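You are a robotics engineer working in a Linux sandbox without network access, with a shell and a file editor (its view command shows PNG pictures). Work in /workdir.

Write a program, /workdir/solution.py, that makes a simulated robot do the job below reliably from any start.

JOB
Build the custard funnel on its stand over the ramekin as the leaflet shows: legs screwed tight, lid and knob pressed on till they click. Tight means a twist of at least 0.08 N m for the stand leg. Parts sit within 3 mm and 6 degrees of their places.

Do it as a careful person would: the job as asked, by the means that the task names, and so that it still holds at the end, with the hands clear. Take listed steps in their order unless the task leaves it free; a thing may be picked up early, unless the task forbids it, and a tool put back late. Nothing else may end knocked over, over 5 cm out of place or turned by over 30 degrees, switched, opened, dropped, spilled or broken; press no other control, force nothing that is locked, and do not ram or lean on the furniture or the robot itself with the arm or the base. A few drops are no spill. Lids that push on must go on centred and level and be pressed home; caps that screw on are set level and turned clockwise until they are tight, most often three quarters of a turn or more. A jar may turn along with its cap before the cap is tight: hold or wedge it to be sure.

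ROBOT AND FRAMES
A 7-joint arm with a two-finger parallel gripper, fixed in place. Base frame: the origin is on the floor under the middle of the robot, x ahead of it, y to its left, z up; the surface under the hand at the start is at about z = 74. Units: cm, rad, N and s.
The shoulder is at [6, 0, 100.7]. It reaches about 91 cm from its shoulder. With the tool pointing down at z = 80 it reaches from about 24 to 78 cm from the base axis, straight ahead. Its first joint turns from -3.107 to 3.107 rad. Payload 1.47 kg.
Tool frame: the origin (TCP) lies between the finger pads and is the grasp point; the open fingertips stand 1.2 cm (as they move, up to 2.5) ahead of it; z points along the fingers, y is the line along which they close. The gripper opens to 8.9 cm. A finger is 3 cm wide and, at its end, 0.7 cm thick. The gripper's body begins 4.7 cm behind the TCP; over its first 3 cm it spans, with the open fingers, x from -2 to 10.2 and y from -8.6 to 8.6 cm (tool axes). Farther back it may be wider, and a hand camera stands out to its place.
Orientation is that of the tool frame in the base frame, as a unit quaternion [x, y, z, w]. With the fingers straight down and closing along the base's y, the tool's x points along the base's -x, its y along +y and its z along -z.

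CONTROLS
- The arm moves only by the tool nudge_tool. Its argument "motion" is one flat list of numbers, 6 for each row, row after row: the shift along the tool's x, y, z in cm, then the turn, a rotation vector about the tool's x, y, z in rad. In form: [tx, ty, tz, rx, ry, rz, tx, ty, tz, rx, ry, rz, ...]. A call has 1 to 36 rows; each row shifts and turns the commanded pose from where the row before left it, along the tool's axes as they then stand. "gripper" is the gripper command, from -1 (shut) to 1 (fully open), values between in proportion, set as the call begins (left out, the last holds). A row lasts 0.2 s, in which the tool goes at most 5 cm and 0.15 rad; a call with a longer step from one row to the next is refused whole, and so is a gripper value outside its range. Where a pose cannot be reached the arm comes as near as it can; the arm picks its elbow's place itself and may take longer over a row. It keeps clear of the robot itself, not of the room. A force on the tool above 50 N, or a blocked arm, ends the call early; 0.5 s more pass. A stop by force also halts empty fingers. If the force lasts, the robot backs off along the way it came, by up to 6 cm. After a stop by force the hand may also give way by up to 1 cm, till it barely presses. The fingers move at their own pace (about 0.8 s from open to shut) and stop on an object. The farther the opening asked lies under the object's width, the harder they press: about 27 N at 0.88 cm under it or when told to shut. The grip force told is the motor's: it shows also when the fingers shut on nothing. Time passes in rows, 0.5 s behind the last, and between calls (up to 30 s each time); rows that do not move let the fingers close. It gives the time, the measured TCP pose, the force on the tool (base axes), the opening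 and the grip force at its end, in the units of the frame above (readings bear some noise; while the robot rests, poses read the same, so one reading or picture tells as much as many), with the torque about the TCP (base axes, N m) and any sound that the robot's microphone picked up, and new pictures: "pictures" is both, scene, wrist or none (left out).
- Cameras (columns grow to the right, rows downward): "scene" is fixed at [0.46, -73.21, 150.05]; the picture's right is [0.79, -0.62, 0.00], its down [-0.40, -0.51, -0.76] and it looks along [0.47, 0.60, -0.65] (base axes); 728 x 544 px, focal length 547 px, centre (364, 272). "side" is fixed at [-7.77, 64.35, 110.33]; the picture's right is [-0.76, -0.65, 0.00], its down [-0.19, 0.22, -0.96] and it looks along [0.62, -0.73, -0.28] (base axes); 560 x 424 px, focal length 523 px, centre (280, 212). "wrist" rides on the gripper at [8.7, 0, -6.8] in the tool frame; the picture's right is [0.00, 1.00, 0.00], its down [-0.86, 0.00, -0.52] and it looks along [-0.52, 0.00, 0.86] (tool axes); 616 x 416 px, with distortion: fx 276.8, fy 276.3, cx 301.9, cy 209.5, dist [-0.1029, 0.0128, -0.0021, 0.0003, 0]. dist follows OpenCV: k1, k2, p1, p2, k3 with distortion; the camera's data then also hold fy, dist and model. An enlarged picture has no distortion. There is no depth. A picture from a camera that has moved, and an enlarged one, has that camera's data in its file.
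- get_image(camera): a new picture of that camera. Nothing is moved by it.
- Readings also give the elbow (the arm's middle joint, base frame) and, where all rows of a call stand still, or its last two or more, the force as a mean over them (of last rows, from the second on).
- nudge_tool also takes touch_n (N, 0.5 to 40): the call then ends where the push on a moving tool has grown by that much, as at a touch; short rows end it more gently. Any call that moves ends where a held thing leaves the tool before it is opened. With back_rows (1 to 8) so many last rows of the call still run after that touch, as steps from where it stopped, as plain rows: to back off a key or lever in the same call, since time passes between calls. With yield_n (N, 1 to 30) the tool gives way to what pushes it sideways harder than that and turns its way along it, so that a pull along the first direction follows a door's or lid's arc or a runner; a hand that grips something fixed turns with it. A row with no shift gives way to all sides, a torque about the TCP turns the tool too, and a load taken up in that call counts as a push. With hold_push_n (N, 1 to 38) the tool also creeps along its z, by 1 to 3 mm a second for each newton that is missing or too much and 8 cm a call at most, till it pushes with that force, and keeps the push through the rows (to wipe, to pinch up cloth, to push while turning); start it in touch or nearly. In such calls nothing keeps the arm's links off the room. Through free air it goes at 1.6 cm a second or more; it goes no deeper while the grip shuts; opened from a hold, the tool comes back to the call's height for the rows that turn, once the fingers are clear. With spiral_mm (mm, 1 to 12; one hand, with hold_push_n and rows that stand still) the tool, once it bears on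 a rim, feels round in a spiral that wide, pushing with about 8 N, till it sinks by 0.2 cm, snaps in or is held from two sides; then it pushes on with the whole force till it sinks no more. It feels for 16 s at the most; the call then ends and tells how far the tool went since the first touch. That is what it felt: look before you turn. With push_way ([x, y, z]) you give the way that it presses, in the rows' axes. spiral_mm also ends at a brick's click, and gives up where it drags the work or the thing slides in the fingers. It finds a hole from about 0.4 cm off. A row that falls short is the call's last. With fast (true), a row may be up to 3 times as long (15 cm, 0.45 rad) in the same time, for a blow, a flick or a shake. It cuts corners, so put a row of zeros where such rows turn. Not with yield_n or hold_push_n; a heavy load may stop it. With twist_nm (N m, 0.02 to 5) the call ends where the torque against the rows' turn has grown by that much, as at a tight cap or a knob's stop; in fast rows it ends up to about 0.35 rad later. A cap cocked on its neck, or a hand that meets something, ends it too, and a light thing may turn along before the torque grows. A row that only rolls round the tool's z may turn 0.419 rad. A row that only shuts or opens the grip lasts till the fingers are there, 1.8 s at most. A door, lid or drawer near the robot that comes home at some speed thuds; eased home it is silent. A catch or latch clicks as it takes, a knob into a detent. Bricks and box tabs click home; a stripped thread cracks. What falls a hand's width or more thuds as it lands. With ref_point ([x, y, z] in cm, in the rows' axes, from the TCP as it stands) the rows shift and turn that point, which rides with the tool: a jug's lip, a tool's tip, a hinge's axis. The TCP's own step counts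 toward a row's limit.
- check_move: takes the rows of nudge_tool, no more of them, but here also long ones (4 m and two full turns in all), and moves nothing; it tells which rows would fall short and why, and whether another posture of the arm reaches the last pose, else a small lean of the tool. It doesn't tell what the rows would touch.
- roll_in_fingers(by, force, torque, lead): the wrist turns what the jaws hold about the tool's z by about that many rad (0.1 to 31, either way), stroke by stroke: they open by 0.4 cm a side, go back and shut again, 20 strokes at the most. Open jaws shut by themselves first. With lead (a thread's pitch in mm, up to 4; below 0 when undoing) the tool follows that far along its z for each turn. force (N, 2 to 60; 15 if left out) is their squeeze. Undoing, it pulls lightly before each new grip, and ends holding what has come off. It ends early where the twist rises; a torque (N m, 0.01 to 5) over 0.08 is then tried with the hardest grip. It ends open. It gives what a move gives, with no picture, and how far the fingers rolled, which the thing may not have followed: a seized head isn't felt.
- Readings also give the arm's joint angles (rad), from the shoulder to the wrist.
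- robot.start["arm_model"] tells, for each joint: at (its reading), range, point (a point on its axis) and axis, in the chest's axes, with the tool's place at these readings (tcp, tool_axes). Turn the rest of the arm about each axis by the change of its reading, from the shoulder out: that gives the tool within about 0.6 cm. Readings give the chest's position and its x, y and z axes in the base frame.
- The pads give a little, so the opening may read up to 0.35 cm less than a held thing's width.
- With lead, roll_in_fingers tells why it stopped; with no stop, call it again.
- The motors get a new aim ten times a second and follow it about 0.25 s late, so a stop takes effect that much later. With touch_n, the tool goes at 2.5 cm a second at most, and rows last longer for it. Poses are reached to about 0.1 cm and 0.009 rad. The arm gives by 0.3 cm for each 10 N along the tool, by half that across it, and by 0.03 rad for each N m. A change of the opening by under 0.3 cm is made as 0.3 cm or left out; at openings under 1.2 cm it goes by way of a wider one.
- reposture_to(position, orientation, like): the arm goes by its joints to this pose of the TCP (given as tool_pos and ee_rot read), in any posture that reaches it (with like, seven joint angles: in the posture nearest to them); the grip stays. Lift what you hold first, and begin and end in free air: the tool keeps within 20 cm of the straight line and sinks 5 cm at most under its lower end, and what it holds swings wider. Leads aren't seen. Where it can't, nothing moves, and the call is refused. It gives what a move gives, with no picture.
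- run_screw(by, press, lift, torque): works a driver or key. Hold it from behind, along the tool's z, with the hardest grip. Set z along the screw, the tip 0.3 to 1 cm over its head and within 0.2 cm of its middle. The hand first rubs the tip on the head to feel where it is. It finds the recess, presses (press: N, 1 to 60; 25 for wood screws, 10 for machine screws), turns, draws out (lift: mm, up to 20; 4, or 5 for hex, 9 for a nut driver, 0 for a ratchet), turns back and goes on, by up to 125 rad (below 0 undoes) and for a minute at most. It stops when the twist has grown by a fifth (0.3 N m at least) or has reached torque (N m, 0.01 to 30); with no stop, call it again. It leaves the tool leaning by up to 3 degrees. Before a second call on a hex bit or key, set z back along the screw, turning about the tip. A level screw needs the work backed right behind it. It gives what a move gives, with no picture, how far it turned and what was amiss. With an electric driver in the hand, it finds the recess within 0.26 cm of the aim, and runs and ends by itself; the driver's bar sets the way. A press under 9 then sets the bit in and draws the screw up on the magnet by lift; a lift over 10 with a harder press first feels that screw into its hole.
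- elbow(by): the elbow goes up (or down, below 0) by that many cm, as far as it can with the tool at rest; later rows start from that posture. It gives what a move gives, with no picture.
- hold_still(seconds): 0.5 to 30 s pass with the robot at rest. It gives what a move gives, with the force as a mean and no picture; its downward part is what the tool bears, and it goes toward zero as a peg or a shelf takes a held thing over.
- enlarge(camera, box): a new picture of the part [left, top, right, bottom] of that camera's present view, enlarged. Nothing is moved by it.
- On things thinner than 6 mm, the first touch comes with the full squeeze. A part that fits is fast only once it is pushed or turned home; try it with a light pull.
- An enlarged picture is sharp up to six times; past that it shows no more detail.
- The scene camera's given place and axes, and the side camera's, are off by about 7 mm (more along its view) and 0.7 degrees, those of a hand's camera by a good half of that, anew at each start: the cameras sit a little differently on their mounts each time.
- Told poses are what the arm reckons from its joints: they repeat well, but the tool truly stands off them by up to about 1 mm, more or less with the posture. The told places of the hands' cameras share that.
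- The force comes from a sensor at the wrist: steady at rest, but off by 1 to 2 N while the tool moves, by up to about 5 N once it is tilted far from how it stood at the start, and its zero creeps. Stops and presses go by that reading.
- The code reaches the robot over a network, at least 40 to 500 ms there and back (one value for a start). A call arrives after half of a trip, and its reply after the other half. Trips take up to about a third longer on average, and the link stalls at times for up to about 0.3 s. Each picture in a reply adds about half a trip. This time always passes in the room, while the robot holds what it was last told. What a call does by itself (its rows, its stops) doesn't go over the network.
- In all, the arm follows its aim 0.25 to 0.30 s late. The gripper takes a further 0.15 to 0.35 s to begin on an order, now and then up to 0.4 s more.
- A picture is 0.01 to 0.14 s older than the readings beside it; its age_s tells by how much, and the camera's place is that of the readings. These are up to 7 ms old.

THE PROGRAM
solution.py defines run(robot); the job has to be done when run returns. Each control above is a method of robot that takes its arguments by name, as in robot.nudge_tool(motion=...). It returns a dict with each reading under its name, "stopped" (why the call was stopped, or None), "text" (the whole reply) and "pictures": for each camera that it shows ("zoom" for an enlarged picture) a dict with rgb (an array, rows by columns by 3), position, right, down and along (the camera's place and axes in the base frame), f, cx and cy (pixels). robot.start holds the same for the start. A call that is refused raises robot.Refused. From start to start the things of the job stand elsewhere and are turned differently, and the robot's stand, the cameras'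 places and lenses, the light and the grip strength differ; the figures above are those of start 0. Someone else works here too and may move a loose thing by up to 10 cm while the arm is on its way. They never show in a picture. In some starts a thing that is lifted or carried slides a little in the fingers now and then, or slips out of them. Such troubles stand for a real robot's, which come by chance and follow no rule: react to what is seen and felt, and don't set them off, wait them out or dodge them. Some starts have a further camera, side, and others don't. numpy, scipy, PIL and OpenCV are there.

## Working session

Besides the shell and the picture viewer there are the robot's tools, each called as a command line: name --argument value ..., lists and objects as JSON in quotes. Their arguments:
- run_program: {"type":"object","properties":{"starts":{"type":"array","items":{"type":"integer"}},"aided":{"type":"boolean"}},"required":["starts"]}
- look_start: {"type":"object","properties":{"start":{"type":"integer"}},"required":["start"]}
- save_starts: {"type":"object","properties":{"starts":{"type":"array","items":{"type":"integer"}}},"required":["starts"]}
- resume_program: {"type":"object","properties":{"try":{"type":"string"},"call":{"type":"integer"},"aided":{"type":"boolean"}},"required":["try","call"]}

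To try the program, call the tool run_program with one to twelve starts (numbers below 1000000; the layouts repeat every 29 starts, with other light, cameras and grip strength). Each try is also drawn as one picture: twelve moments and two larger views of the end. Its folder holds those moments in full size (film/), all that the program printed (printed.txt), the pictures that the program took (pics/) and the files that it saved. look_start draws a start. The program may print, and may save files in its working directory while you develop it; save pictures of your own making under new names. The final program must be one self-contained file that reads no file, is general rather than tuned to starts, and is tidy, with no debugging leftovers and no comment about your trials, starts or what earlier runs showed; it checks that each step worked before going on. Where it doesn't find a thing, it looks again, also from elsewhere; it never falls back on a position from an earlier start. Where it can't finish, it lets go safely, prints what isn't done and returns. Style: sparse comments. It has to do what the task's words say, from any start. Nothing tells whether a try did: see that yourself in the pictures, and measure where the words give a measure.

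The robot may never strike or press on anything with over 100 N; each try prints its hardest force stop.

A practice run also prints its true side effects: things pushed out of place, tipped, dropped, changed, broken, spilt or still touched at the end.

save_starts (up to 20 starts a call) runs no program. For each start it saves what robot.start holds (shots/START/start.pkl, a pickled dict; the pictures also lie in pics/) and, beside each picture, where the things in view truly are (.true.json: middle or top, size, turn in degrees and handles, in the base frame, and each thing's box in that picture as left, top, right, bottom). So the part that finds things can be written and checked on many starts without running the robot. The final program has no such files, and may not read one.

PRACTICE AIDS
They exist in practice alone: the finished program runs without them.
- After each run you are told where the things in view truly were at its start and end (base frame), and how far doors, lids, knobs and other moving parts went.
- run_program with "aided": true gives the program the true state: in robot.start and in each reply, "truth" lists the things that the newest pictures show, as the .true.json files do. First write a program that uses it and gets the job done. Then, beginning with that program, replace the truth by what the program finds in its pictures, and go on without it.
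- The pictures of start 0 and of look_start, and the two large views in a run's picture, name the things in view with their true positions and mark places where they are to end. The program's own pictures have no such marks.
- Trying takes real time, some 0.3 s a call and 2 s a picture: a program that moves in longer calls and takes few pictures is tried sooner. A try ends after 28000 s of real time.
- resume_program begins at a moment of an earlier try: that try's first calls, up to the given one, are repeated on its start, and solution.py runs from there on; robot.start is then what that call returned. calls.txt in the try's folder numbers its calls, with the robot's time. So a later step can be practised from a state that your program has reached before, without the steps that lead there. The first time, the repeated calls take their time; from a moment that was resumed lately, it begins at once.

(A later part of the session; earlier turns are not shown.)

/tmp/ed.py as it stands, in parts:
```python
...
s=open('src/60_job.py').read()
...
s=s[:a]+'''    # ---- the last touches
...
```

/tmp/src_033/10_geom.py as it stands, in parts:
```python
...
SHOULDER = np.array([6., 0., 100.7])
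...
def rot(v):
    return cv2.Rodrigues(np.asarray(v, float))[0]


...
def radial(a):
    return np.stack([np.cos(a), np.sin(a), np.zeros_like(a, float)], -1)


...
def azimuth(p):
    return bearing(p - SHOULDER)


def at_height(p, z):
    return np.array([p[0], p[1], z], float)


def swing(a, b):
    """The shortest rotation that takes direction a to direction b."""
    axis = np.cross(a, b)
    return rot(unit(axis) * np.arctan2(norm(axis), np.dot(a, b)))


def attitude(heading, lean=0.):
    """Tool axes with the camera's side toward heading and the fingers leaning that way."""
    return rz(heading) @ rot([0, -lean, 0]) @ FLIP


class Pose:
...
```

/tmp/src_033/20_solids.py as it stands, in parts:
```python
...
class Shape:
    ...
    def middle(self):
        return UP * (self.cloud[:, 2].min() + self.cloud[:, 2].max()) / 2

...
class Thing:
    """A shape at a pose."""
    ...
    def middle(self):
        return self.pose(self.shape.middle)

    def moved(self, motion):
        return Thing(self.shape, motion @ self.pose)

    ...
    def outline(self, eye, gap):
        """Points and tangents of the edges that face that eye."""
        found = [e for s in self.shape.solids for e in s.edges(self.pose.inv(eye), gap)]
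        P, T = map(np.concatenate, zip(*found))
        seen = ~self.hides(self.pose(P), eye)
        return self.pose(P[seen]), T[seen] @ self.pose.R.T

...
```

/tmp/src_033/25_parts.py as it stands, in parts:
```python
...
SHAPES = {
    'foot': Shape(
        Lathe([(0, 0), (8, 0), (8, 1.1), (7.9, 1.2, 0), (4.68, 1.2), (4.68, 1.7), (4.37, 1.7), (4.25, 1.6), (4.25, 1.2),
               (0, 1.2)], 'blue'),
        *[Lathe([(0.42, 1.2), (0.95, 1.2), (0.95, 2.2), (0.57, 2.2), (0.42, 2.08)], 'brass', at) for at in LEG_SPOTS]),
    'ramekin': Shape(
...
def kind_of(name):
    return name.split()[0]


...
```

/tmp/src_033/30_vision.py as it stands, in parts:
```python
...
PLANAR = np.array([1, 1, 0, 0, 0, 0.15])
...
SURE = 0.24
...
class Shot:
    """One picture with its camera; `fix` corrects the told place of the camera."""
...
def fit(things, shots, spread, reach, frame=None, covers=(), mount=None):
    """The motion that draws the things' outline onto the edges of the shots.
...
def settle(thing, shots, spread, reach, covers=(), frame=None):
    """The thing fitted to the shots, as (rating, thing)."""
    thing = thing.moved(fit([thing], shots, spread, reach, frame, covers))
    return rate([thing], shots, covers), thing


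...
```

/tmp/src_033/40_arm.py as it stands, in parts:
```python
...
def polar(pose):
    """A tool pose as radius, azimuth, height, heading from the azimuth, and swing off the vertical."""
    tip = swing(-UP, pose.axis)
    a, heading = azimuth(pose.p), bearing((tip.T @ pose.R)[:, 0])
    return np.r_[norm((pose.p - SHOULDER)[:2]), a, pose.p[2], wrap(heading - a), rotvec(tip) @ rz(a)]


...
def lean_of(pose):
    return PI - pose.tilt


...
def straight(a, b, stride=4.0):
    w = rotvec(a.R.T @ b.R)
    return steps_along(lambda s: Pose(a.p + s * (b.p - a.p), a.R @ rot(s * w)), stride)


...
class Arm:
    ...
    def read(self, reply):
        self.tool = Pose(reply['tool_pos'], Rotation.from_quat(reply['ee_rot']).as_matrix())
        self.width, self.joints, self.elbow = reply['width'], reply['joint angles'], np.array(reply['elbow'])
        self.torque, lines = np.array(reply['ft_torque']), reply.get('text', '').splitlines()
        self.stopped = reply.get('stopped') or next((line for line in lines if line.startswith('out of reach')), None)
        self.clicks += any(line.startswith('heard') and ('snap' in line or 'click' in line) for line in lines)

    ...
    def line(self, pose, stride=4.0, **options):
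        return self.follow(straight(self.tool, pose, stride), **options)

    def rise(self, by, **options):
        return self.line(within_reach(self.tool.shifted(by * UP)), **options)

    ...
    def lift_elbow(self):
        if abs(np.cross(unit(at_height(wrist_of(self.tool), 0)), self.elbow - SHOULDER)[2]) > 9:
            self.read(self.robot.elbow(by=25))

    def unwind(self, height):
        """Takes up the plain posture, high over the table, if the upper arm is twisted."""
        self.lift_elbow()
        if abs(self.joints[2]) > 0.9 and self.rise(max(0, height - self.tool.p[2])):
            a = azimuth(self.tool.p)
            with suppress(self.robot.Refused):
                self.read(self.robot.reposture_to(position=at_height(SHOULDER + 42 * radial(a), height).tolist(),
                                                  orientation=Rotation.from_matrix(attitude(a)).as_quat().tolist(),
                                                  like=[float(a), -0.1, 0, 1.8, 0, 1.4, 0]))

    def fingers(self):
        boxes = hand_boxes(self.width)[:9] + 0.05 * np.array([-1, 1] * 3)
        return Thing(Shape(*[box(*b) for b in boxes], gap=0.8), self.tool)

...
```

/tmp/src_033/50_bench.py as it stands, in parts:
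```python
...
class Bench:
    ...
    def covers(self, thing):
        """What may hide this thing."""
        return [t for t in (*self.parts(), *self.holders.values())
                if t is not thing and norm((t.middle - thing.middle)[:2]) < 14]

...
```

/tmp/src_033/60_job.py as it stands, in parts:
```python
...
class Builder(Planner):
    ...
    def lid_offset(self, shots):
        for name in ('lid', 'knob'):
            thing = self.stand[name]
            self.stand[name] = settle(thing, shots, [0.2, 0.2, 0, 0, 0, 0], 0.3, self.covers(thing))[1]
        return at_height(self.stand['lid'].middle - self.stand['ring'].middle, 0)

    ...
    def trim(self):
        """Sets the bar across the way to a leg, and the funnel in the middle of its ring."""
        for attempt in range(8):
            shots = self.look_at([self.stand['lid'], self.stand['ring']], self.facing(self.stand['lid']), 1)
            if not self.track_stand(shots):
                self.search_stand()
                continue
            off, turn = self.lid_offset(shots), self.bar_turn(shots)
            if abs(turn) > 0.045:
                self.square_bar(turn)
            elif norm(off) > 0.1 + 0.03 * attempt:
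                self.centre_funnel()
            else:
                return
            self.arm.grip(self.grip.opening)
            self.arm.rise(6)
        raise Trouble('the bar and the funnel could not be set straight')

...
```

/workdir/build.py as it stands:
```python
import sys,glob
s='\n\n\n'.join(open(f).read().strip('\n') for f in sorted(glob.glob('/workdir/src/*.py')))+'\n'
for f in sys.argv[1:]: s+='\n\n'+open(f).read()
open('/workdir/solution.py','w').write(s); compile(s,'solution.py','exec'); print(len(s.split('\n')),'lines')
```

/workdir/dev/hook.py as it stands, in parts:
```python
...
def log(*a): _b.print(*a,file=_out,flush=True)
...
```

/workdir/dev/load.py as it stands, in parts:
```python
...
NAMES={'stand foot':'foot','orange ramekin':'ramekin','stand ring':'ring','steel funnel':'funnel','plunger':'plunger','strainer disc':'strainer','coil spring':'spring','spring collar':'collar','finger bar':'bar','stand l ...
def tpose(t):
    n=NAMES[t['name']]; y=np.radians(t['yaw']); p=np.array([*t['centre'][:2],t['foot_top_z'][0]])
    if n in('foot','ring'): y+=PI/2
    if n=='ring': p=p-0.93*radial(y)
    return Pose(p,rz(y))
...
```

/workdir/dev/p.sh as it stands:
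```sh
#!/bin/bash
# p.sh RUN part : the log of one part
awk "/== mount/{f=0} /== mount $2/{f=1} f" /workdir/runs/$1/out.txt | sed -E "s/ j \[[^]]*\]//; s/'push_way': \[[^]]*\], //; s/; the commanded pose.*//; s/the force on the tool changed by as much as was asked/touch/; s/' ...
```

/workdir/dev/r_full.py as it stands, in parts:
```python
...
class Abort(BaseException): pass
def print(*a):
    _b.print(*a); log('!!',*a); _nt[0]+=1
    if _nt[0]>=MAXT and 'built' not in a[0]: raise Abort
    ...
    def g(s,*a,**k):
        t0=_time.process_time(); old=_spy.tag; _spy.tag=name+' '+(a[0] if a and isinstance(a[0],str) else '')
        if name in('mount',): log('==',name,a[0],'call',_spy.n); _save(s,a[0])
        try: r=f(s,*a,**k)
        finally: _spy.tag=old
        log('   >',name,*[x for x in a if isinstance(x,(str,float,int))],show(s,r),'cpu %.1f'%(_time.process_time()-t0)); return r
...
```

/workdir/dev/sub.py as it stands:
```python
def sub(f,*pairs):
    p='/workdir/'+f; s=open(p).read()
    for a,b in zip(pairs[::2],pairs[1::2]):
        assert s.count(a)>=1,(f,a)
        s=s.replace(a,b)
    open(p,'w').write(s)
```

```bash
cd /workdir && awk '/== mount knob/{f=1} f' runs/034_start227/out.txt | grep -v "settle" | sed -E "s/ F \[[^]]*\] Mz [-0-9.]*//; s/ cpu [0-9.]*//; s/ +/ /g; s/; the commanded.*//; s/the force on the tool changed by as much as was asked/touch/" | cut -c1-150 | head -42; echo; W=130 bash dev/p.sh 034_start224 strainer | grep -v "settle" | grep -v " n1 \[" | head -60
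```

```text
== mount knob call 416
 #417 t976.0 n24 {'gripper': 1.0} [82.48 2.24 83.18] w 8.85 j [ 0.4 -0.47 0.88 0.29] 
 #419 t978.1 n6 {'gripper': 1.0} [ 81.74 -10.1 83.06] w 8.85 j [ 0.41 -0.41 0.88 0.08] 
 > examine knob 0 
 > choose_hold knob w 3.0 cost 11.26 lean 0.92 head 0.40 open 4.6 contact [-1.2 0. 2. ]
 #421 t981.9 n8 {'gripper': 0.033707865168539186} [88.11 -5.12 81.25] w 4.56 j [ 0.98 -0.3 0.41 -0.71] 
 #423 t985.8 n15 {'touch_n': 4} [88.02 -5.04 77.32] w 4.56 j [ 0.99 -0.29 0.41 -0.76] 
 #424 t987.3 n1 {'gripper': -1.0} [88.01 -5.03 77.31] w 3.0 j [ 0.99 -0.29 0.4 -0.76] ['mean force: [-0.45, 0.82, 1.13]']
 #425 t988.1 n1 [87.99 -5.07 77.59] w 3.0 j [ 0.99 -0.29 0.41 -0.76] 
 #426 t991.9 n15 {'touch_n': 6} [88.06 -4.98 82.52] w 3.0 j [ 0.97 -0.28 0.41 -0.7 ] 
 > fetch knob 
 #427 t998.9 n28 [55.13 6.68 85.16] w 3.0 j [ 1.3 -0.28 1.23 -1.44] 
 #428 t1000.8 n0 {'by': 25} [55.16 6.63 85.23] w 3.0 j [ 0.27 0.64 1.38 -2.09] ['out of reach, approached as far as the arm can: row 1']
 #429 t1008.6 n36 {'touch_n': 3} [55.38 6.73 78.27] w 3.0 j [ 0.27 0.63 1.27 -2.15] 
 #430 t1009.8 n3 {'touch_n': 3} [55.29 6.75 78.29] w 3.0 j [ 0.27 0.63 1.26 -2.15] ["stopped in row 3: touch
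 #431 t1011.1 n1 {'gripper': 0.033707865168539186} [55.28 6.76 78.28] w 4.65 j [ 0.27 0.63 1.26 -2.15] ['mean force: [-0.56, 0.05, 0.65]']
 > set_down knob 
!! knob: it needs another grip
 #432 t1013.6 n9 [55.24 6.69 87.29] w 4.65 j [ 0.29 0.64 1.41 -2.06] 
 #433 t1020.2 n29 {'gripper': 1.0} [50.77 1.73 82.79] w 8.88 j [ 0.29 -0.07 0.69 -0.07] 
 #435 t1022.9 n8 {'gripper': 1.0} [53.2 18.68 99.17] w 8.88 j [ 0.45 -0.05 1.2 0.26] 
 > examine knob 0 
 > choose_hold knob w 2.6 cost 3.07 lean 0.95 head 0.02 open 4.4 contact [-1.2 0. 1.62]
 #437 t1030.6 n10 {'gripper': -0.011235955056179692} [53.36 7.54 81.71] w 4.41 j [-1.09 -0.4 -1.16 0.87] 
 #438 t1032.2 n0 {'by': 25} [53.43 7.57 81.74] w 4.41 j [-0.29 -0.1 -1.02 0.15] ['out of reach, approached as far as the arm can: row 1']
 #440 t1035.8 n13 {'touch_n': 4} [53.33 7.38 78.1 ] w 4.41 j [-0.27 -0.09 -1.13 0.17] 
 #441 t1037.9 n1 {'gripper': -1.0} [53.3 7.38 78.07] w 2.61 j [-0.27 -0.09 -1.13 0.17] ['mean force: [-0.71, 0.56, 0.99]']
 #442 t1038.8 n1 [53.3 7.39 78.28] w 2.61 j [-0.27 -0.09 -1.12 0.17] 
 #443 t1042.5 n15 {'touch_n': 6} [53.3 7.39 83.36] w 2.61 j [-0.29 -0.14 -0.98 0.14] 
 > fetch knob 
 #444 t1047.8 n22 [ 48.77 27.4 102.96] w 2.61 j [ 0.27 -0.12 1.89 0.03] 
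 > track_stand True 0.53 [47.46 26.42 89.86] 85.6 err [-0.18 0.05 0.06] tilt 0.2/0
 > check_grip by [-0.35 -0.17 -0.36] err [-0.33 -0.03 -0.07] tilt 1.0/1
 #447 t1050.8 n6 {'touch_n': 5} [ 49.03 27.55 101.17] w 2.61 j [ 0.27 -0.15 1.86 -0. ] 
 > track_stand True 0.61 [47.45 26.42 89.86] 85.5 err [-0.18 0.05 0.06] tilt 0.2/0
 > check_grip by [-0.01 0.01 0.04] err [-0.32 -0.09 -0.09] tilt 0.1/2
 > line_up knob 0 [0.31 2.36 0. 0. ]
 #450 t1052.6 n1 [ 49.06 27.67 100.13] w 2.61 j [ 0.27 -0.15 1.84 -0.01] 
 #451 t1055.8 n21 {'touch_n': 3} [49.04 27.58 99.07] w 2.61 j [ 0.27 -0.15 1.8 0. ] ["stopped in row 13: touch
 #452 t1056.7 n1 [49.06 27.61 99.52] w 2.61 j [ 0.27 -0.15 1.81 0. ] 
 #453 t1059.1 n16 {'touch_n': 3} [48.94 27.59 98.92] w 2.61 j [ 0.27 -0.15 1.8 -0. ] ["stopped in row 9: touch
 #454 t1060.0 n1 [48.97 27.67 99.38] w 2.61 j [ 0.27 -0.15 1.81 -0. ] 

== mount strainer call 280
 #281 t643.6 n15 {g1.0} [35.74 14.86 87.03] F [0.9 -0.4 -0.2] Mz 0.01 w 8.83 
 #283 t645.7 n6 {g1.0} [39.18 2.4 87.06] F [0.6 0. -0.7] Mz 0.01 w 8.83 
 > examine strainer 0 
 > choose_hold strainer w 3.0 cost 0.74 lean 0.00 head -0.13 open 4.8 contact [-0. 0. 1.4]
 #285 t649.0 n5 {g0.07} [41.09 9.71 82.31] F [0.7 0.1 -0.1] Mz 0.01 w 4.85 
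 #287 t652.4 n12 {'touch_n': 4} [41.07 9.53 79.08] F [0.6 -0.1 -0.4] Mz 0.01 w 4.85 
 #288 t654.1 n1 {g-1.0} [41.06 9.53 79.09] F [0.8 0. -0.4] Mz 0.01 w 0.0 
!! strainer: the fingers missed it
 #289 t655.5 n1 {g0.07} [41.06 9.52 79.09] F [0.8 -0.1 -0.2] Mz 0.0 w 4.81 
 #290 t658.0 n9 [41.16 9.55 88.11] F [0.5 0. -0.7] Mz 0.0 w 4.81 
 #291 t659.6 n2 {g1.0} [39.31 2.37 87.1] F [0.9 -0.3 -0.3] Mz 0.0 w 8.87 
 #293 t661.8 n6 {g1.0} [35.92 14.99 87.12] F [0.5 -0.4 -0.4] Mz 0.01 w 8.87 
 > examine strainer 0 
 #295 t665.6 n5 [37.76 19.25 96.87] F [0.8 -0.1 -0.4] Mz 0.01 w 8.87 
 #297 t668.5 n10 [43.15 -0.47 97.04] F [0.9 0.1 -0.5] Mz 0.0 w 8.87 
 > look_around 
 #299 t671.5 n9 {g1.0} [41.72 10.53 86.92] F [0.3 -0.4 -0.5] Mz 0.01 w 8.87 
 #301 t673.6 n6 {g1.0} [53.6 5.19 87.13] F [0.3 0. -0.2] Mz 0.02 w 8.87 
 > examine strainer 0.9 
 > choose_hold strainer w 3.0 cost 0.73 lean 0.00 head 0.05 open 4.8 contact [-0. 0. 1.4]
 #303 t678.0 n9 {g0.07} [48.96 11.01 82.24] F [0.5 -0.1 -0.3] Mz 0.01 w 4.77 
 #305 t681.3 n12 {'touch_n': 4} [48.92 11. 79.12] F [0.8 -0.1 -0.4] Mz 0.01 w 4.77 
 #306 t683.4 n1 {g-1.0} [48.94 11. 79.14] F [0.7 0. 0.1] Mz 0.02 w 2.79 
 #308 t687.9 n15 {'touch_n': 6} [48.97 11.06 84.25] F [0.8 -0.2 -0.7] Mz 0.0 w 2.79 
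 > fetch strainer 
 #309 t692.4 n18 [38.83 32.93 104.12] F [0.8 -0.2 -0.6] Mz 0.01 w 2.79 
 > track_stand True 0.58 [38.77 33.06 89.9] 49.6 err [-0.13 -0.03 0.1] tilt 0.3/0
 > check_grip by [-0.05 0.06 -0.04] err [-0.12 0.02 0.05] tilt 0.5/0
 #312 t695.3 n6 {'touch_n': 5} [38.83 32.95 102.09] F [0.8 -0.1 -0.6] Mz 0.01 w 2.79 
 > track_stand True 0.60 [38.76 33.06 89.9] 49.6 err [-0.14 -0.03 0.1] tilt 0.3/0
 > check_grip by [-0.01 -0.02 0.02] err [-0.12 -0.01 0.04] tilt 0.4/0
 > line_up strainer 0 [0.75 5.89 0. 0.]
 #316 t704.9 n36 {'touch_n': 3} [38.85 32.98 96.55] F [0.5 0.1 -0.7] Mz 0.01 w 2.79 
 #317 t706.4 n36 {'touch_n': 3} [38.85 33. 96.42] F [0.4 -0.4 -0.2] Mz 0.0 w 2.79 ["stopped in row 4: touch
 #319 t709.4 n36 {'touch_n': 3} [38.83 33.03 96.48] F [0.3 -0.4 -0.1] Mz 0.02 w 2.79 ["stopped in row 8: touch
 #321 t712.5 n36 {'touch_n': 3} [38.79 32.93 96.45] F [0.7 -0.1 0.] Mz 0.01 w 2.79 ["stopped in row 8: touch
 #323 t715.6 n36 {'touch_n': 3} [38.94 33.03 96.49] F [0.5 -0.1 0.5] Mz 0.02 w 2.79 ["stopped in row 8: touch
 #325 t718.8 n36 {'touch_n': 3} [38.68 32.97 96.44] F [0.7 -0.3 0.2] Mz 0.01 w 2.79 ["stopped in row 8: touch
 #327 t721.7 n36 {'touch_n': 3} [38.92 32.91 96.49] F [0.6 0.4 0.2] Mz 0.01 w 2.79 ["stopped in row 7: touch
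 #329 t724.8 n36 {'touch_n': 3} [38.79 33.1 96.44] F [0.6 -0.1 0.4] Mz 0.01 w 2.79 ["stopped in row 8: touch
 #331 t727.7 n36 {'touch_n': 3} [38.75 32.9 96.46] F [0.6 0. 0.4] Mz 0.01 w 2.79 ["stopped in row 7: touch
 #333 t730.8 n36 {'touch_n': 3} [39.04 33.04 96.47] F [0.4 -0.1 0.3] Mz 0.02 w 2.79 ["stopped in row 8: touch
 #335 t733.8 n36 {'touch_n': 3} [38.65 33.06 96.45] F [0.5 -0.5 0.] Mz 0.01 w 2.79 ["stopped in row 8: touch
 #337 t736.9 n36 {'touch_n': 3} [38.97 32.83 96.47] F [0.1 0. 0.2] Mz 0.01 w 2.79 ["stopped in row 8: touch
 #339 t739.7 n36 {'touch_n': 3} [38.9 33.2 96.47] F [0.6 -0.4 0.1] Mz 0.01 w 2.79 ["stopped in row 7: touch
 #341 t742.6 n36 {'touch_n': 3} [38.65 32.9 96.45] F [0.5 0. -0.3] Mz 0.01 w 2.79 ["stopped in row 7: touch
 #343 t745.7 n36 {'touch_n': 3} [39.08 32.95 96.44] F [0.7 -0.2 -0.1] Mz 0.03 w 2.79 ["stopped in row 8: touch
 #345 t748.5 n36 {'touch_n': 3} [38.69 33.19 96.49] F [0.3 -0.4 -0.1] Mz 0.01 w 2.79 ["stopped in row 6: touch
 #347 t751.6 n36 {'touch_n': 3} [38.78 32.76 96.46] F [0.4 0. -0.3] Mz 0.01 w 2.79 ["stopped in row 8: touch
 #349 t754.6 n36 {'touch_n': 3} [39.04 33.22 96.48] F [0.2 -0.3 0.] Mz 0.02 w 2.79 ["stopped in row 7: touch
 #351 t757.7 n36 {'touch_n': 3} [38.57 33.03 96.45] F [0.7 -0.1 -0.1] Mz 0.02 w 2.79 ["stopped in row 8: touch
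 #353 t760.7 n36 {'touch_n': 3} [39.09 32.77 96.45] F [0.4 -0.1 0.] Mz -0.01 w 2.79 ["stopped in row 7: touch
 #355 t763.8 n36 {'touch_n': 3} [38.72 33.29 96.46] F [0.7 -0.6 0.1] Mz 0.01 w 2.79 ["stopped in row 7: touch
 #357 t766.9 n36 {'touch_n': 3} [38.68 32.68 96.48] F [0.2 -0.3 0.1] Mz 0.01 w 2.79 ["stopped in row 8: touch
 #359 t769.8 n36 {'touch_n': 3} [39.1 33.1 96.46] F [0.6 -0.6 -0.1] Mz 0.02 w 2.79 ["stopped in row 7: touch
 #361 t772.6 n36 {'touch_n': 3} [38.53 33.19 96.44] F [0.8 -0.1 0.2] Mz 0.02 w 2.79 ["stopped in row 7: touch
 #363 t775.7 n36 {'touch_n': 3} [39.01 32.66 96.49] F [0.2 -0.5 0.] Mz 0.01 w 2.79 ["stopped in row 7: touch
 #365 t778.8 n36 {'touch_n': 3} [38.96 33.25 96.47] F [0.1 -0.4 0.1] Mz 0.01 w 2.79 ["stopped in row 8: touch
 #367 t781.8 n36 {'touch_n': 3} [38.54 32.91 96.46] F [0.6 -0.6 -0.1] Mz 0.01 w 2.79 ["stopped in row 7: touch
```

```bash
cd /workdir && W=130 bash dev/p.sh 034_start224 strainer | grep -v " n1 \[" | awk '/does not go down/{f=1} f' | head -30; grep -c . runs/034_start224/out.txt; for r in runs/03[04]_* runs/029_*; do echo -n "$(basename $r): "; awk '/> line_up/{n=$3; c=0} /touch_n.: 3/{c++} /> lower|does not go down/{ if(c>3) printf "%s:%d ", n, c}' $r/out.txt; echo; done
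```

```text
!! strainer: it does not go down
 #377 t797.4 n9 [39.19 33.17 105.98] F [0.4 -0.3 -1.1] Mz 0.02 w 2.79 
 #378 t799.3 n5 [38.96 33.02 104.02] F [0.6 -0.2 -0.9] Mz 0.02 w 2.79 
 > track_stand True 0.60 [38.76 33.06 89.9] 49.8 err [-0.14 -0.03 0.1] tilt 0.3/0
 > check_grip by [-0.03 0.06 0.] err [-0.13 0.01 0.07] tilt 0.5/0
 #381 t802.2 n6 {'touch_n': 5} [38.79 32.95 102.15] F [0.9 0. -0.7] Mz 0.02 w 2.79 
 > track_stand True 0.58 [38.78 33.05 89.9] 49.9 err [-0.12 -0.03 0.1] tilt 0.3/0
 > check_grip by [0.05 -0.01 0.01] err [-0.17 0. 0.01] tilt 0.2/1
 > line_up strainer 1 [0.76 0. 0. 0.]
 #385 t811.8 n36 {'touch_n': 3} [38.88 32.91 96.58] F [0.5 -0.2 -0.8] Mz 0.01 w 2.79 
 #386 t819.1 n36 {'touch_n': 3} [38.81 32.97 92.52] F [0.7 0.2 0.1] Mz 0.02 w 2.79 ["stopped in row 33: touch
 > lower strainer 
 #387 t820.6 n1 {g0.07} [38.81 32.97 92.52] F [0.7 -0.5 -0.4] Mz 0.02 w 4.85 
 #388 t821.7 n2 [38.79 32.93 96.62] F [1. -0.2 -0.5] Mz 0.0 w 4.85 
 #389 t823.2 n4 {g1.0} [40.36 25.96 99.38] F [0.5 -0.1 -0.5] Mz 0.02 w 8.83 
 #391 t825.3 n6 {g1.0} [31.51 35.42 100.77] F [0.3 -0.1 -0.5] Mz 0.01 w 8.83 
 > track_stand 0.5 True 0.56 [38.8 33.08 89.9] 49.7 err [-0.1 -0. 0.1] tilt 0.3/0
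 settle funnel 0.61 [38.73 33.09 86.58] by [0.01 -0.02 0.] err [-0.17 -0.01 -0.02] tilt 0.6/0
 settle plunger 0.49 [38.79 33.09 88.72] by [-0. 0. -0.] err [-0.11 0.09 0.12] tilt 0.9/1
 settle strainer 0.44 [38.75 33.11 90.12] by [0.02 0.02 0.16] err [-0.15 0.01 0.12] tilt 0.2/0
 settle strainer 0.44 [38.75 33.11 90.12] by [0.02 0.02 0.16] err [-0.15 0.01 0.12] tilt 0.2/0
 settle strainer 0.44 [38.75 33.11 90.12] by [-0.01 0.08 0.04] err [-0.15 0.01 0.12] tilt 0.2/0
 settle strainer 0.44 [38.75 33.11 90.12] by [-0.01 0.08 0.04] err [-0.15 0.01 0.12] tilt 0.2/0
 > inspect strainer 0.15747878925348857
 > mount strainer 
826
030_start2: 
030_start4: funnel:30 
030_start49: 
030_start50: strainer:14 knob:5 
030_start53: knob:13 
030_start54: 
030_start55: 
030_start57: funnel:30 
034_start224: strainer:31 knob:13 
034_start227: strainer:4 
029_start21: knob:8 
029_start24: knob:21 
029_start25: 
029_start26: 
```

```bash
cd /workdir && cat dev/load.py && cat > dev/t_foot.py <<'E'
exec(open('dev/load.py').read())
import glob
Q=lambda p:Pose(p[0],rot(p[1]))
rows=[]
for run in sorted(glob.glob('runs/029_*')+glob.glob('runs/030_*')+glob.glob('runs/034_*')):
    R=pickle.load(open(f'{run}/log.pkl','rb')); S=pickle.load(open(f'{run}/states.pkl','rb'))['knob']; T={}
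    for r in R:
        for t in r['truth'] or []: T[NAMES.get(t['name'],t['name'])]=t
    fix=Q(S['fix']); st={n:Thing(SHAPES[kind_of(n)],Q(p)) for n,p in S['stand'].items()}
    st['knob']=Thing(SHAPES['knob'],Pose(at_height(st['lid'].middle,94.9)))
    files=sorted(glob.glob(f'{run}/pics/*.png'))[-2:]
    shots=[Shot(picture(f),fix) for f in files]
    m=fit([st['ring']],shots,0.3*PLANAR,0.3,covers=[t for n,t in st.items() if n!='ring']); st={n:t.moved(m) for n,t in st.items()}
    out={}
    for n in ('lid','foot'):
        cov=[t for k,t in st.items() if k!=n]
        r,t=settle(st[n],shots,[0.2,0.2,0,0,0,0],0.3,cov); out[n]=t.middle[:2]; out[n+'r']=r
    out['n']=[len(s.outline([st['foot']],cov)[0]) for s in shots]
    tf=np.array(T['foot']['centre'][:2]); tl=np.mean([T[k]['centre'][:2] for k in ('lid','funnel')],0); tr=tpose(T['ring']).p[:2]
    a,b=out['lid']-out['foot'],st['ring'].middle[:2]-out['foot']
    print(run[5:],'r %.2f'%out['footr'],out['n'],'lid-foot',a,'true',tl-tf,'| ring-foot',b,'true',tr-tf)
    rows.append(np.r_[a,tl-tf,out['lid']-st['ring'].middle[:2]])
rows=np.array(rows); print('rms via foot',np.sqrt(((rows[:,:2]-rows[:,2:4])**2).mean()),'rms via ring',np.sqrt(((rows[:,4:]-rows[:,2:4])**2).mean()))
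E
```

```text
import sys, glob, json, pickle, os
for _f in sorted(glob.glob('/workdir/src/*.py')):
    exec(compile(open(_f).read(),_f,'exec'))
np.set_printoptions(precision=3,suppress=True,linewidth=200)
from PIL import Image
def loadpic(path):
    d=json.load(open(path+'.json')); d={k:(np.array(v) if isinstance(v,list) else v) for k,v in d.items()}
    d['rgb']=np.array(Image.open(path+'.png').convert('RGB')); return d
def montage(ims,cols,out='/workdir/pics/m.png',scale=1):
    ims=[cv2.resize(i,None,fx=scale,fy=scale,interpolation=cv2.INTER_AREA) if scale!=1 else i for i in ims]
    h=max(i.shape[0] for i in ims); w=max(i.shape[1] for i in ims); rows=(len(ims)+cols-1)//cols
    W=np.zeros((h*rows,w*cols,3),np.uint8)
    for k,i in enumerate(ims): W[k//cols*h:k//cols*h+i.shape[0],k%cols*w:k%cols*w+i.shape[1]]=i
    Image.fromarray(W).save(out)
def draw(shot,things,im=None,col=(0,255,0),covers=(),k=1):
    im=cv2.resize(shot.rgb,None,fx=k,fy=k,interpolation=cv2.INTER_CUBIC) if im is None else im
    if not isinstance(things,list): things=[things]
    for t in things:
        P,T,_=shot.outline([t],covers)
        for u,v in (shot.project(P)+0.5)*k-0.5: cv2.circle(im,(int(round(u*4)),int(round(v*4))),2,col,-1,cv2.LINE_AA,2)
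    return im
NAMES={'stand foot':'foot','orange ramekin':'ramekin','stand ring':'ring','steel funnel':'funnel','plunger':'plunger','strainer disc':'strainer','coil spring':'spring','spring collar':'collar','finger bar':'bar','stand leg':'leg','funnel lid':'lid','plunger knob':'knob'}
def tpose(t):
    n=NAMES[t['name']]; y=np.radians(t['yaw']); p=np.array([*t['centre'][:2],t['foot_top_z'][0]])
    if n in('foot','ring'): y+=PI/2
    if n=='ring': p=p-0.93*radial(y)
    return Pose(p,rz(y))
def shot_truth(s):
    T={}
    for f in glob.glob(f'/workdir/shots/{s}/pics/*.true.json'):
        d=json.load(open(f)); d=d if isinstance(d,list) else d.get('things',d)
        for t in d:
            if not any(np.allclose(u['centre'],t['centre']) for u in T.get(t['name'],[])): T.setdefault(t['name'],[]).append(t)
    return T
def loadrun(d):
    d='/workdir/runs/'+d; R=pickle.load(open(d+'/log.pkl','rb'))
    fs=[f[:-4] for f in sorted(glob.glob(d+'/pics/*.png'),key=lambda f:int(os.path.basename(f).split('_')[0])) if not os.path.basename(f).startswith('000_')]
    fs=fs[len(fs)-len(R):]
    for r,f in zip(R,fs): r['file']=f; r['tool']=Pose(r['p'],Rotation.from_quat(r['q']).as_matrix())
    return R
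def recshot(r,fix=Pose()):
    if 'pic' not in r: r['pic']=loadpic(r['file'])
    f=Thing(Shape(*[box(*b) for b in hand_boxes(r['w'])[:9]+0.06*np.array([-1,1]*3)]),r['tool'])
    return Shot(r['pic'],fix,[f]) if r['cam']=='wrist' else Shot(r['pic'])
```

```bash
cd /workdir && sed -i 's/Shot(picture(f),fix)/Shot(loadpic(f[:-4]),fix)/' dev/t_foot.py && python3 dev/t_foot.py
```

```text
029_start21 r 0.62 [112, 164] lid-foot [0.134 0.194] true [0.1 0.2] | ring-foot [0.068 0.042] true [0.002 0.088]
029_start24 r 0.66 [163, 80] lid-foot [0.084 0.106] true [0.1 0.2] | ring-foot [0.014 0.015] true [0.02  0.007]
029_start25 r 0.67 [86, 79] lid-foot [-0.029  0.03 ] true [0. 0.] | ring-foot [-0.045 -0.031] true [ 0.   -0.07]
029_start26 r 0.73 [134, 101] lid-foot [-0.107  0.058] true [-0.1  0. ] | ring-foot [-0.057  0.067] true [-0.033 -0.038]
030_start2 r 0.62 [235, 216] lid-foot [0.07  0.044] true [0.1 0. ] | ring-foot [0.042 0.032] true [0.079 0.029]
030_start4 r 0.67 [155, 248] lid-foot [0.109 0.08 ] true [0.2 0.1] | ring-foot [0.04  0.009] true [0.139 0.016]
030_start49 r 0.68 [157, 137] lid-foot [ 0.043 -0.002] true [-0.1  0. ] | ring-foot [0.071 0.001] true [-0.018  0.026]
030_start50 r 0.65 [235, 172] lid-foot [0.006 0.157] true [0.1 0.1] | ring-foot [0.006 0.087] true [0.082 0.074]
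030_start53 r 0.67 [134, 141] lid-foot [0.067 0.083] true [0.  0.1] | ring-foot [0.062 0.028] true [0.011 0.093]
030_start54 r 0.66 [113, 138] lid-foot [ 0.111 -0.095] true [ 0.1 -0.1] | ring-foot [ 0.035 -0.046] true [ 0.1  -0.07]
030_start55 r 0.67 [230, 219] lid-foot [-0.019 -0.032] true [0. 0.] | ring-foot [ 0.006 -0.057] true [ 0.067 -0.038]
030_start57 r 0.68 [264, 155] lid-foot [ 0.121 -0.038] true [0.1 0. ] | ring-foot [ 0.102 -0.004] true [ 0.103 -0.021]
034_start224 r 0.58 [257, 143] lid-foot [0.04 0.03] true [0.1 0. ] | ring-foot [0.033 0.044] true [ 0.102 -0.012]
034_start227 r 0.64 [138, 148] lid-foot [ 0.107 -0.034] true [ 0.  -0.1] | ring-foot [0.085 0.042] true [ 0.035 -0.028]
rms via foot 0.05609789511474612 rms via ring 0.05552271543253258
```

```bash
cd /workdir && python3 - <<'E'
exec(open('dev/sub.py').read())
sub('src/40_arm.py',
 '''high over the table, if the upper arm is twisted."""''','''high over the table, if the upper arm or the wrist is twisted."""''',
 '''        if abs(self.joints[2]) > 0.9 and self.rise(max(0, height - self.tool.p[2])):
''','''        if abs(self.joints[2]) > 0.9 or abs(self.joints[4]) > 1.4:
            self.rise(max(0, height - self.tool.p[2]))
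''',
 '''            a = azimuth(self.tool.p)
            with suppress(self.robot.Refused):''','''            a = azimuth(self.tool.p)
            with suppress(self.robot.Refused):''')
E
grep -n "def unwind" -A 12 src/40_arm.py; cat > /tmp/r_unw.py <<'E'
def run(robot):
    a=Arm(robot); show=lambda t:print(t,np.round(a.tool.p,1),'lean %.2f'%lean_of(a.tool),np.round(a.joints,2),a.width,a.stopped)
    show('at'); a.rise(np.clip(108-a.tool.p[2],0,9),stride=1.5); show('rise'); a.lift_elbow(); show('elbow')
    a.unwind(112); show('unwound')
E
python3 build.py /tmp/r_unw.py
```

```text
123:    def unwind(self, height):
124-        """Takes up the plain posture, high over the table, if the upper arm or the wrist is twisted."""
125-        self.lift_elbow()
126-        if abs(self.joints[2]) > 0.9 or abs(self.joints[4]) > 1.4:
127-            self.rise(max(0, height - self.tool.p[2]))
128-            a = azimuth(self.tool.p)
129-            with suppress(self.robot.Refused):
130-                self.read(self.robot.reposture_to(position=at_height(SHOULDER + 42 * radial(a), height).tolist(),
131-                                                  orientation=Rotation.from_matrix(attitude(a)).as_quat().tolist(),
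132-                                                  like=[float(a), -0.1, 0, 1.8, 0, 1.4, 0]))
133-
134-    def fingers(self):
135-        boxes = hand_boxes(self.width)[:9] + 0.05 * np.array([-1, 1] * 3)
1714 lines
```

resume_program --try "033_start227" --call 442

```text
start 227: the program ran to its end; ended at 1028 s after 4 calls; force stops 0; side effects: funnel knob is still touched; picture: runs/035_start227/film.png
truly, at the start (base frame, cm): stand foot middle [47.9, 26.5, 75.1], turned 117.0 degrees; orange ramekin middle [25.1, 31.7, 77.3], turned -21.0 degrees; stand ring middle [23.3, 52.7, 76.3], turned -47.0 degrees; steel funnel middle [38.6, 46.0, 80.8], turned -47.0 degrees; plunger middle [70.2, 24.3, 82.4], turned -45.0 degrees; strainer disc middle [59.3, 12.9, 76.6], turned 143.0 degrees; coil spring middle [56.8, -3.5, 74.6], turned -48.0 degrees; spring collar middle [79.4, 15.1, 76.1], turned -45.0 degrees; finger bar middle [72.0, 10.5, 76.2], turned -45.0 degrees; stand leg middle [30.1, 66.0, 82.7], turned -47.0 degrees; stand leg middle [34.2, 61.6, 82.7], turned -47.0 degrees; stand leg middle [38.4, 57.2, 82.7], turned -47.0 degrees; funnel lid middle [67.5, -8.0, 76.1], turned 73.0 degrees; plunger knob middle [88.8, -4.3, 75.2], turned 67.0 degrees
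truly, at the end (base frame, cm): stand foot middle [47.6, 26.4, 75.1], turned 117.0 degrees; orange ramekin middle [47.6, 26.5, 77.6], turned -51.0 degrees; stand ring middle [47.7, 27.4, 89.8], turned -3.0 degrees; steel funnel middle [47.5, 26.5, 86.6], turned -73.0 degrees; plunger middle [47.5, 26.5, 88.6], turned -26.0 degrees; strainer disc middle [47.5, 26.5, 90.0], turned 162.0 degrees; coil spring middle [47.5, 26.6, 89.6], turned -29.0 degrees; spring collar middle [47.4, 26.6, 91.6], turned -25.0 degrees; finger bar middle [47.5, 26.6, 94.4], turned 117.0 degrees; stand leg middle [53.2, 22.8, 83.1], turned 81.0 degrees; stand leg middle [41.8, 23.4, 83.1], turned 87.0 degrees; stand leg middle [48.0, 33.0, 83.1], turned 100.0 degrees; funnel lid middle [47.5, 26.5, 92.7], turned 101.0 degrees; plunger knob middle [49.8, 22.0, 103.8], turned -169.0 degrees; funnel valve board middle [69.9, 8.3, 75.6], turned -45.0 degrees; funnel leaflet middle [76.6, 42.8, 87.3], turned -46.0 degrees
at [ 50.8  22.6 104. ] lean 0.03 [-2.35 -0.81  2.25  0.85 -2.53 -1.66  2.84] 2.61 out of reach, approached as far as the arm can: row 18 (row 18: joint 6 at its end (1 is at the shoulder); short by 1.6 cm and 0.105 rad)
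rise [ 50.7  22.5 105.8] lean 0.05 [-2.58 -0.74  2.88  0.72 -2.96 -1.65  3.06] 2.61 out of reach, approached as far as the arm can: row 3 (row 3: joint 6, 7 at its end (1 is at the shoulder); short by 0.8 cm and 0.0 rad)
elbow [ 50.7  22.5 105.8] lean 0.05 [-2.58 -0.74  2.88  0.72 -2.96 -1.65  3.06] 2.61 out of reach, approached as far as the arm can: row 3 (row 3: joint 6, 7 at its end (1 is at the shoulder); short by 0.8 cm and 0.0 rad)
unwound [ 50.6  22.4 106.1] lean 0.04 [-2.58 -0.74  2.87  0.72 -2.96 -1.66  3.06] 2.61 out of reach, approached as far as the arm can: row 1 (row 1: joint 6, 7 at its end (1 is at the shoulder); short by 2.8 cm and 0.0 rad)
```

```bash
cd /workdir && python3 - <<'E'
import re
s=open('src/40_arm.py').read()
i=s.index('    def unwind(self, height):'); j=s.index('    def fingers(self):')
s=s[:i]+'''    def reposture(self, pose):
        """Goes to the pose in the plain posture; False if the arm cannot."""
        try:
            self.read(self.robot.reposture_to(position=pose.p.tolist(),
                                              orientation=Rotation.from_matrix(pose.R).as_quat().tolist(),
                                              like=[float(azimuth(pose.p)), -0.1, 0, 1.8, 0, 1.4 - lean_of(pose), 0]))
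        except self.robot.Refused:
            return False
        return True

    def unwind(self, height):
        """Takes up the plain posture, high over the table, if the upper arm or the wrist is twisted."""
        self.lift_elbow()
        if abs(self.joints[2]) > 0.9 or abs(self.joints[4]) > 1.4:
            self.rise(max(0, height - self.tool.p[2]))
            a = azimuth(self.tool.p)
            upright, stretched = (Pose(at_height(SHOULDER + radius * radial(a), height), attitude(a, lean))
                                  for radius, lean in ((42, 0), (55, 1.0)))
            if not self.reposture(upright):
                # A flipped wrist comes round with little swing only when it is nearly straight.
                self.line(Pose(stretched.p, swing(self.tool.axis, stretched.axis) @ self.tool.R))
                self.reposture(stretched)
                self.line(upright)

'''+s[j:]
open('src/40_arm.py','w').write(s)
E
cat > /tmp/r_unw.py <<'E'
class W:
    def __init__(s,r): s.r=r; s.start=r.start; s.Refused=r.Refused
    def __getattr__(s,n):
        def f(**k):
            try: d=getattr(s.r,n)(**k)
            except s.Refused as e: print(n,'REFUSED',str(e)[:200]); raise
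            print(n,d.get('tool_pos'),d.get('joint angles'),d.get('width'),[l[:110] for l in d['text'].splitlines() if l.startswith('out of')]); return d
        return f
def run(robot):
    a=Arm(W(robot)); a.rise(np.clip(108-a.tool.p[2],0,9),stride=1.5); a.unwind(112)
E
python3 build.py /tmp/r_unw.py
```

```text
1733 lines
```

resume_program --try "033_start227" --call 442

```text
start 227: the program ran to its end; ended at 1035 s after 7 calls; force stops 0; side effects: funnel knob is still touched; picture: runs/036_start227/film.png
truly, at the start (base frame, cm): stand foot middle [47.9, 26.5, 75.1], turned 117.0 degrees; orange ramekin middle [25.1, 31.7, 77.3], turned -21.0 degrees; stand ring middle [23.3, 52.7, 76.3], turned -47.0 degrees; steel funnel middle [38.6, 46.0, 80.8], turned -47.0 degrees; plunger middle [70.2, 24.3, 82.4], turned -45.0 degrees; strainer disc middle [59.3, 12.9, 76.6], turned 143.0 degrees; coil spring middle [56.8, -3.5, 74.6], turned -48.0 degrees; spring collar middle [79.4, 15.1, 76.1], turned -45.0 degrees; finger bar middle [72.0, 10.5, 76.2], turned -45.0 degrees; stand leg middle [30.1, 66.0, 82.7], turned -47.0 degrees; stand leg middle [34.2, 61.6, 82.7], turned -47.0 degrees; stand leg middle [38.4, 57.2, 82.7], turned -47.0 degrees; funnel lid middle [67.5, -8.0, 76.1], turned 73.0 degrees; plunger knob middle [88.8, -4.3, 75.2], turned 67.0 degrees
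truly, at the end (base frame, cm): stand foot middle [47.6, 26.4, 75.1], turned 117.0 degrees; orange ramekin middle [47.6, 26.5, 77.6], turned -51.0 degrees; stand ring middle [47.7, 27.4, 89.8], turned -3.0 degrees; steel funnel middle [47.5, 26.5, 86.6], turned -73.0 degrees; plunger middle [47.5, 26.5, 88.6], turned -26.0 degrees; finger bar middle [47.5, 26.6, 94.4], turned 117.0 degrees; stand leg middle [53.2, 22.8, 83.1], turned 81.0 degrees; stand leg middle [41.8, 23.4, 83.1], turned 87.0 degrees; stand leg middle [48.0, 33.0, 83.1], turned 100.0 degrees; funnel lid middle [47.5, 26.5, 92.7], turned 101.0 degrees; plunger knob middle [43.1, 18.7, 109.7], turned -169.0 degrees
get_image None None None []
nudge_tool [50.66, 22.45, 105.79] [-2.587, -0.731, 2.889, 0.735, -2.967, -1.646, 3.065] 2.61 ['out of reach, approached as far as the arm can: row 3 (row 3: joint 6, 7 at its end (1 is at the shoulder); sh']
nudge_tool [50.57, 22.5, 106.11] [-2.585, -0.737, 2.882, 0.717, -2.962, -1.66, 3.065] 2.61 ['out of reach, approached as far as the arm can: row 1 (row 1: joint 6, 7 at its end (1 is at the shoulder); sh']
reposture_to REFUSED it found no way there; nothing moved
nudge_tool [55.05, 24.54, 111.9] [-1.037, -0.291, 1.138, 1.92, -2.112, -0.557, 2.208] 2.61 []
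reposture_to REFUSED it found no way there; nothing moved
nudge_tool [43.87, 19.13, 112.05] [-2.288, -0.438, 2.478, 1.094, -2.871, -1.656, 2.943] 2.61 ['out of reach, approached as far as the arm can: row 10 (row 10: joint 6 at its end (1 is at the shoulder); sho']
```

```bash
cd /workdir && python3 - <<'E'
s=open('/tmp/r_unw.py').read()
s=s[:s.index('def run')]+'''def run(robot):
    a=Arm(W(robot)); a.rise(2); az=azimuth(a.tool.p)
    P=lambda r,z,lean:Pose(at_height(SHOULDER+r*radial(az),z),attitude(az,lean))
    for r,z,lean in ((55,112,1.0),(55,112,1.3),(60,112,1.3),(55,112,1.5)):
        print('--',r,z,lean); g=P(r,z,lean)
        a.line(Pose(g.p,swing(a.tool.axis,g.axis)@a.tool.R)); a.read(a.robot.elbow(by=25)); print(a.elbow, polar(a.tool)[3])
        if a.reposture(g): break
    a.line(P(42,112,0))
'''
open('/tmp/r_unw.py','w').write(s)
E
python3 build.py /tmp/r_unw.py; grep -l reposture runs/0[23]*/calls.txt | wc -l
```

```text
1739 lines
8
```

resume_program --try "033_start227" --call 442

```text
start 227: the program ran to its end; ended at 1040 s after 9 calls; force stops 0; side effects: funnel knob is still touched; picture: runs/037_start227/film.png
truly, at the start (base frame, cm): stand foot middle [47.9, 26.5, 75.1], turned 117.0 degrees; orange ramekin middle [25.1, 31.7, 77.3], turned -21.0 degrees; stand ring middle [23.3, 52.7, 76.3], turned -47.0 degrees; steel funnel middle [38.6, 46.0, 80.8], turned -47.0 degrees; plunger middle [70.2, 24.3, 82.4], turned -45.0 degrees; strainer disc middle [59.3, 12.9, 76.6], turned 143.0 degrees; coil spring middle [56.8, -3.5, 74.6], turned -48.0 degrees; spring collar middle [79.4, 15.1, 76.1], turned -45.0 degrees; finger bar middle [72.0, 10.5, 76.2], turned -45.0 degrees; stand leg middle [30.1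, 66.0, 82.7], turned -47.0 degrees; stand leg middle [34.2, 61.6, 82.7], turned -47.0 degrees; stand leg middle [38.4, 57.2, 82.7], turned -47.0 degrees; funnel lid middle [67.5, -8.0, 76.1], turned 73.0 degrees; plunger knob middle [88.8, -4.3, 75.2], turned 67.0 degrees
truly, at the end (base frame, cm): stand foot middle [47.6, 26.4, 75.1], turned 117.0 degrees; orange ramekin middle [47.6, 26.5, 77.6], turned -51.0 degrees; stand ring middle [47.7, 27.4, 89.8], turned -3.0 degrees; steel funnel middle [47.5, 26.5, 86.6], turned -73.0 degrees; plunger middle [47.5, 26.5, 88.6], turned -26.0 degrees; finger bar middle [47.5, 26.6, 94.4], turned 117.0 degrees; stand leg middle [53.2, 22.8, 83.1], turned 81.0 degrees; stand leg middle [41.8, 23.4, 83.1], turned 87.0 degrees; stand leg middle [48.0, 33.0, 83.1], turned 100.0 degrees; funnel lid middle [47.5, 26.5, 92.7], turned 101.0 degrees; plunger knob middle [42.7, 18.3, 109.9], turned -169.0 degrees
get_image None None None []
nudge_tool [50.7, 22.45, 105.85] [-2.592, -0.738, 2.897, 0.719, -2.974, -1.655, 3.068] 2.61 []
-- 55 112 1.0
nudge_tool [54.85, 24.42, 111.37] [-1.873, -0.009, 2.313, 1.702, -3.079, -0.553, 3.074] 2.61 ['out of reach, approached as far as the arm can: row 9 (row 9: joint 5, 7 at its end (1 is at the shoulder); sh']
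elbow [54.86, 24.43, 111.37] [-1.873, -0.01, 2.313, 1.7, -3.079, -0.555, 3.074] 2.61 ['out of reach, approached as far as the arm can: row 1']
[ 10.8    2.48 129.99] 0.011828876177489178
reposture_to REFUSED it found no way there; nothing moved
-- 55 112 1.3
nudge_tool [55.16, 24.68, 112.02] [-0.972, -0.482, 1.082, 2.461, -0.771, -0.709, 0.976] 2.61 []
elbow [55.17, 24.68, 111.97] [-0.051, -0.201, 0.431, 2.55, -0.216, -0.548, 0.244] 2.61 ['out of reach, approached as far as the arm can: row 1']
[  4.91   2.2  130.41] -0.0032987976101903627
reposture_to [55.12, 24.74, 111.98] [-0.148, -0.216, 0.513, 2.546, -0.257, -0.541, 0.291] 2.61 []
nudge_tool [43.53, 18.75, 112.04] [1.124, -0.225, -0.567, 1.798, -0.122, 1.534, 0.105] 2.61 []
```

```bash
cd /workdir && python3 - <<'E'
s=open('src/40_arm.py').read()
i=s.index('    def reposture(self, pose):'); j=s.index('    def fingers(self):')
s=s[:i]+'''    def reposture(self, pose):
        """Goes to an upright pose in the plain posture; False if the arm cannot."""
        try:
            self.read(self.robot.reposture_to(position=pose.p.tolist(),
                                              orientation=Rotation.from_matrix(pose.R).as_quat().tolist(),
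                                              like=[float(azimuth(pose.p)), -0.1, 0, 1.8, 0, 1.4, 0]))
        except self.robot.Refused:
            return False
        return True

    def unwind(self, height):
        """Takes up the plain posture, high over the table, if the upper arm or the wrist is twisted."""
        self.lift_elbow()
        if abs(self.joints[2]) > 0.9 or abs(self.joints[4]) > 1.4:
            self.rise(max(0, height - self.tool.p[2]))
            a = azimuth(self.tool.p)
            upright, stretched = (Pose(at_height(SHOULDER + radius * radial(a), height), attitude(a, lean))
                                  for radius, lean in ((42, 0), (55, 1.3)))
            if not self.reposture(upright) and abs(self.joints[4]) > 1.4:
                # A flipped wrist comes round as the hand stretches out.
                self.line(Pose(stretched.p, swing(self.tool.axis, stretched.axis) @ self.tool.R))
                self.lift_elbow()
                if not self.reposture(upright):
                    self.line(upright)

'''+s[j:]
open('src/40_arm.py','w').write(s)
exec(open('dev/sub.py').read())
sub('src/60_job.py',
 "return at_height(self.stand['lid'].middle - self.stand['ring'].middle, 0)","return at_height(self.stand['lid'].middle - self.foot.middle, 0)",
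 '''and the funnel in the middle of its ring."""''','''and the funnel over the middle of the foot."""''',
 '''                continue
            off, turn = self.lid_offset''','''                continue
            rating, foot = settle(self.foot, shots, [0.1, 0.1, 0, 0, 0, 0], 0.2, self.covers(self.foot))
            if rating > SURE:
                self.stand['foot'] = foot
            off, turn = self.lid_offset''')
s=open('/tmp/r_unw.py').read()
s=s[:s.index('def run')]+'''def run(robot):
    a=Arm(W(robot)); a.rise(np.clip(108-a.tool.p[2],0,9),stride=1.5); a.unwind(112)
'''
open('/tmp/r_unw.py','w').write(s)
E
python3 build.py /tmp/r_unw.py
```

```text
1737 lines
```

resume_program --try "033_start227" --call 442

```text
start 227: the program ran to its end; ended at 1033 s after 7 calls; force stops 0; side effects: funnel knob is still touched; picture: runs/038_start227/film.png
truly, at the start (base frame, cm): stand foot middle [47.9, 26.5, 75.1], turned 117.0 degrees; orange ramekin middle [25.1, 31.7, 77.3], turned -21.0 degrees; stand ring middle [23.3, 52.7, 76.3], turned -47.0 degrees; steel funnel middle [38.6, 46.0, 80.8], turned -47.0 degrees; plunger middle [70.2, 24.3, 82.4], turned -45.0 degrees; strainer disc middle [59.3, 12.9, 76.6], turned 143.0 degrees; coil spring middle [56.8, -3.5, 74.6], turned -48.0 degrees; spring collar middle [79.4, 15.1, 76.1], turned -45.0 degrees; finger bar middle [72.0, 10.5, 76.2], turned -45.0 degrees; stand leg middle [30.1, 66.0, 82.7], turned -47.0 degrees; stand leg middle [34.2, 61.6, 82.7], turned -47.0 degrees; stand leg middle [38.4, 57.2, 82.7], turned -47.0 degrees; funnel lid middle [67.5, -8.0, 76.1], turned 73.0 degrees; plunger knob middle [88.8, -4.3, 75.2], turned 67.0 degrees
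truly, at the end (base frame, cm): stand foot middle [47.6, 26.4, 75.1], turned 117.0 degrees; orange ramekin middle [47.6, 26.5, 77.6], turned -51.0 degrees; stand ring middle [47.7, 27.4, 89.8], turned -3.0 degrees; steel funnel middle [47.5, 26.5, 86.6], turned -73.0 degrees; plunger middle [47.5, 26.5, 88.6], turned -26.0 degrees; finger bar middle [47.5, 26.6, 94.4], turned 117.0 degrees; stand leg middle [53.2, 22.8, 83.1], turned 81.0 degrees; stand leg middle [41.8, 23.4, 83.1], turned 87.0 degrees; stand leg middle [48.0, 33.0, 83.1], turned 100.0 degrees; funnel lid middle [47.5, 26.5, 92.7], turned 101.0 degrees; plunger knob middle [43.0, 18.6, 109.5], turned -169.0 degrees
get_image None None None []
nudge_tool [50.66, 22.45, 105.79] [-2.587, -0.731, 2.889, 0.735, -2.967, -1.646, 3.065] 2.61 ['out of reach, approached as far as the arm can: row 3 (row 3: joint 6, 7 at its end (1 is at the shoulder); sh']
nudge_tool [50.57, 22.5, 106.11] [-2.585, -0.735, 2.882, 0.717, -2.962, -1.658, 3.065] 2.61 ['out of reach, approached as far as the arm can: row 1 (row 1: joint 6, 7 at its end (1 is at the shoulder); sh']
reposture_to REFUSED it found no way there; nothing moved
nudge_tool [53.37, 23.66, 109.77] [-1.937, -0.01, 2.377, 1.717, -3.081, -0.614, 3.081] 2.61 ['out of reach, approached as far as the arm can: row 8 (row 8: joint 5, 7 at its end (1 is at the shoulder); sh']
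reposture_to REFUSED it found no way there; nothing moved
nudge_tool [43.8, 19.08, 111.87] [-2.264, -0.442, 2.442, 1.105, -2.861, -1.656, 2.937] 2.61 ['out of reach, approached as far as the arm can: row 9 (row 9: joint 6 at its end (1 is at the shoulder); short']
```

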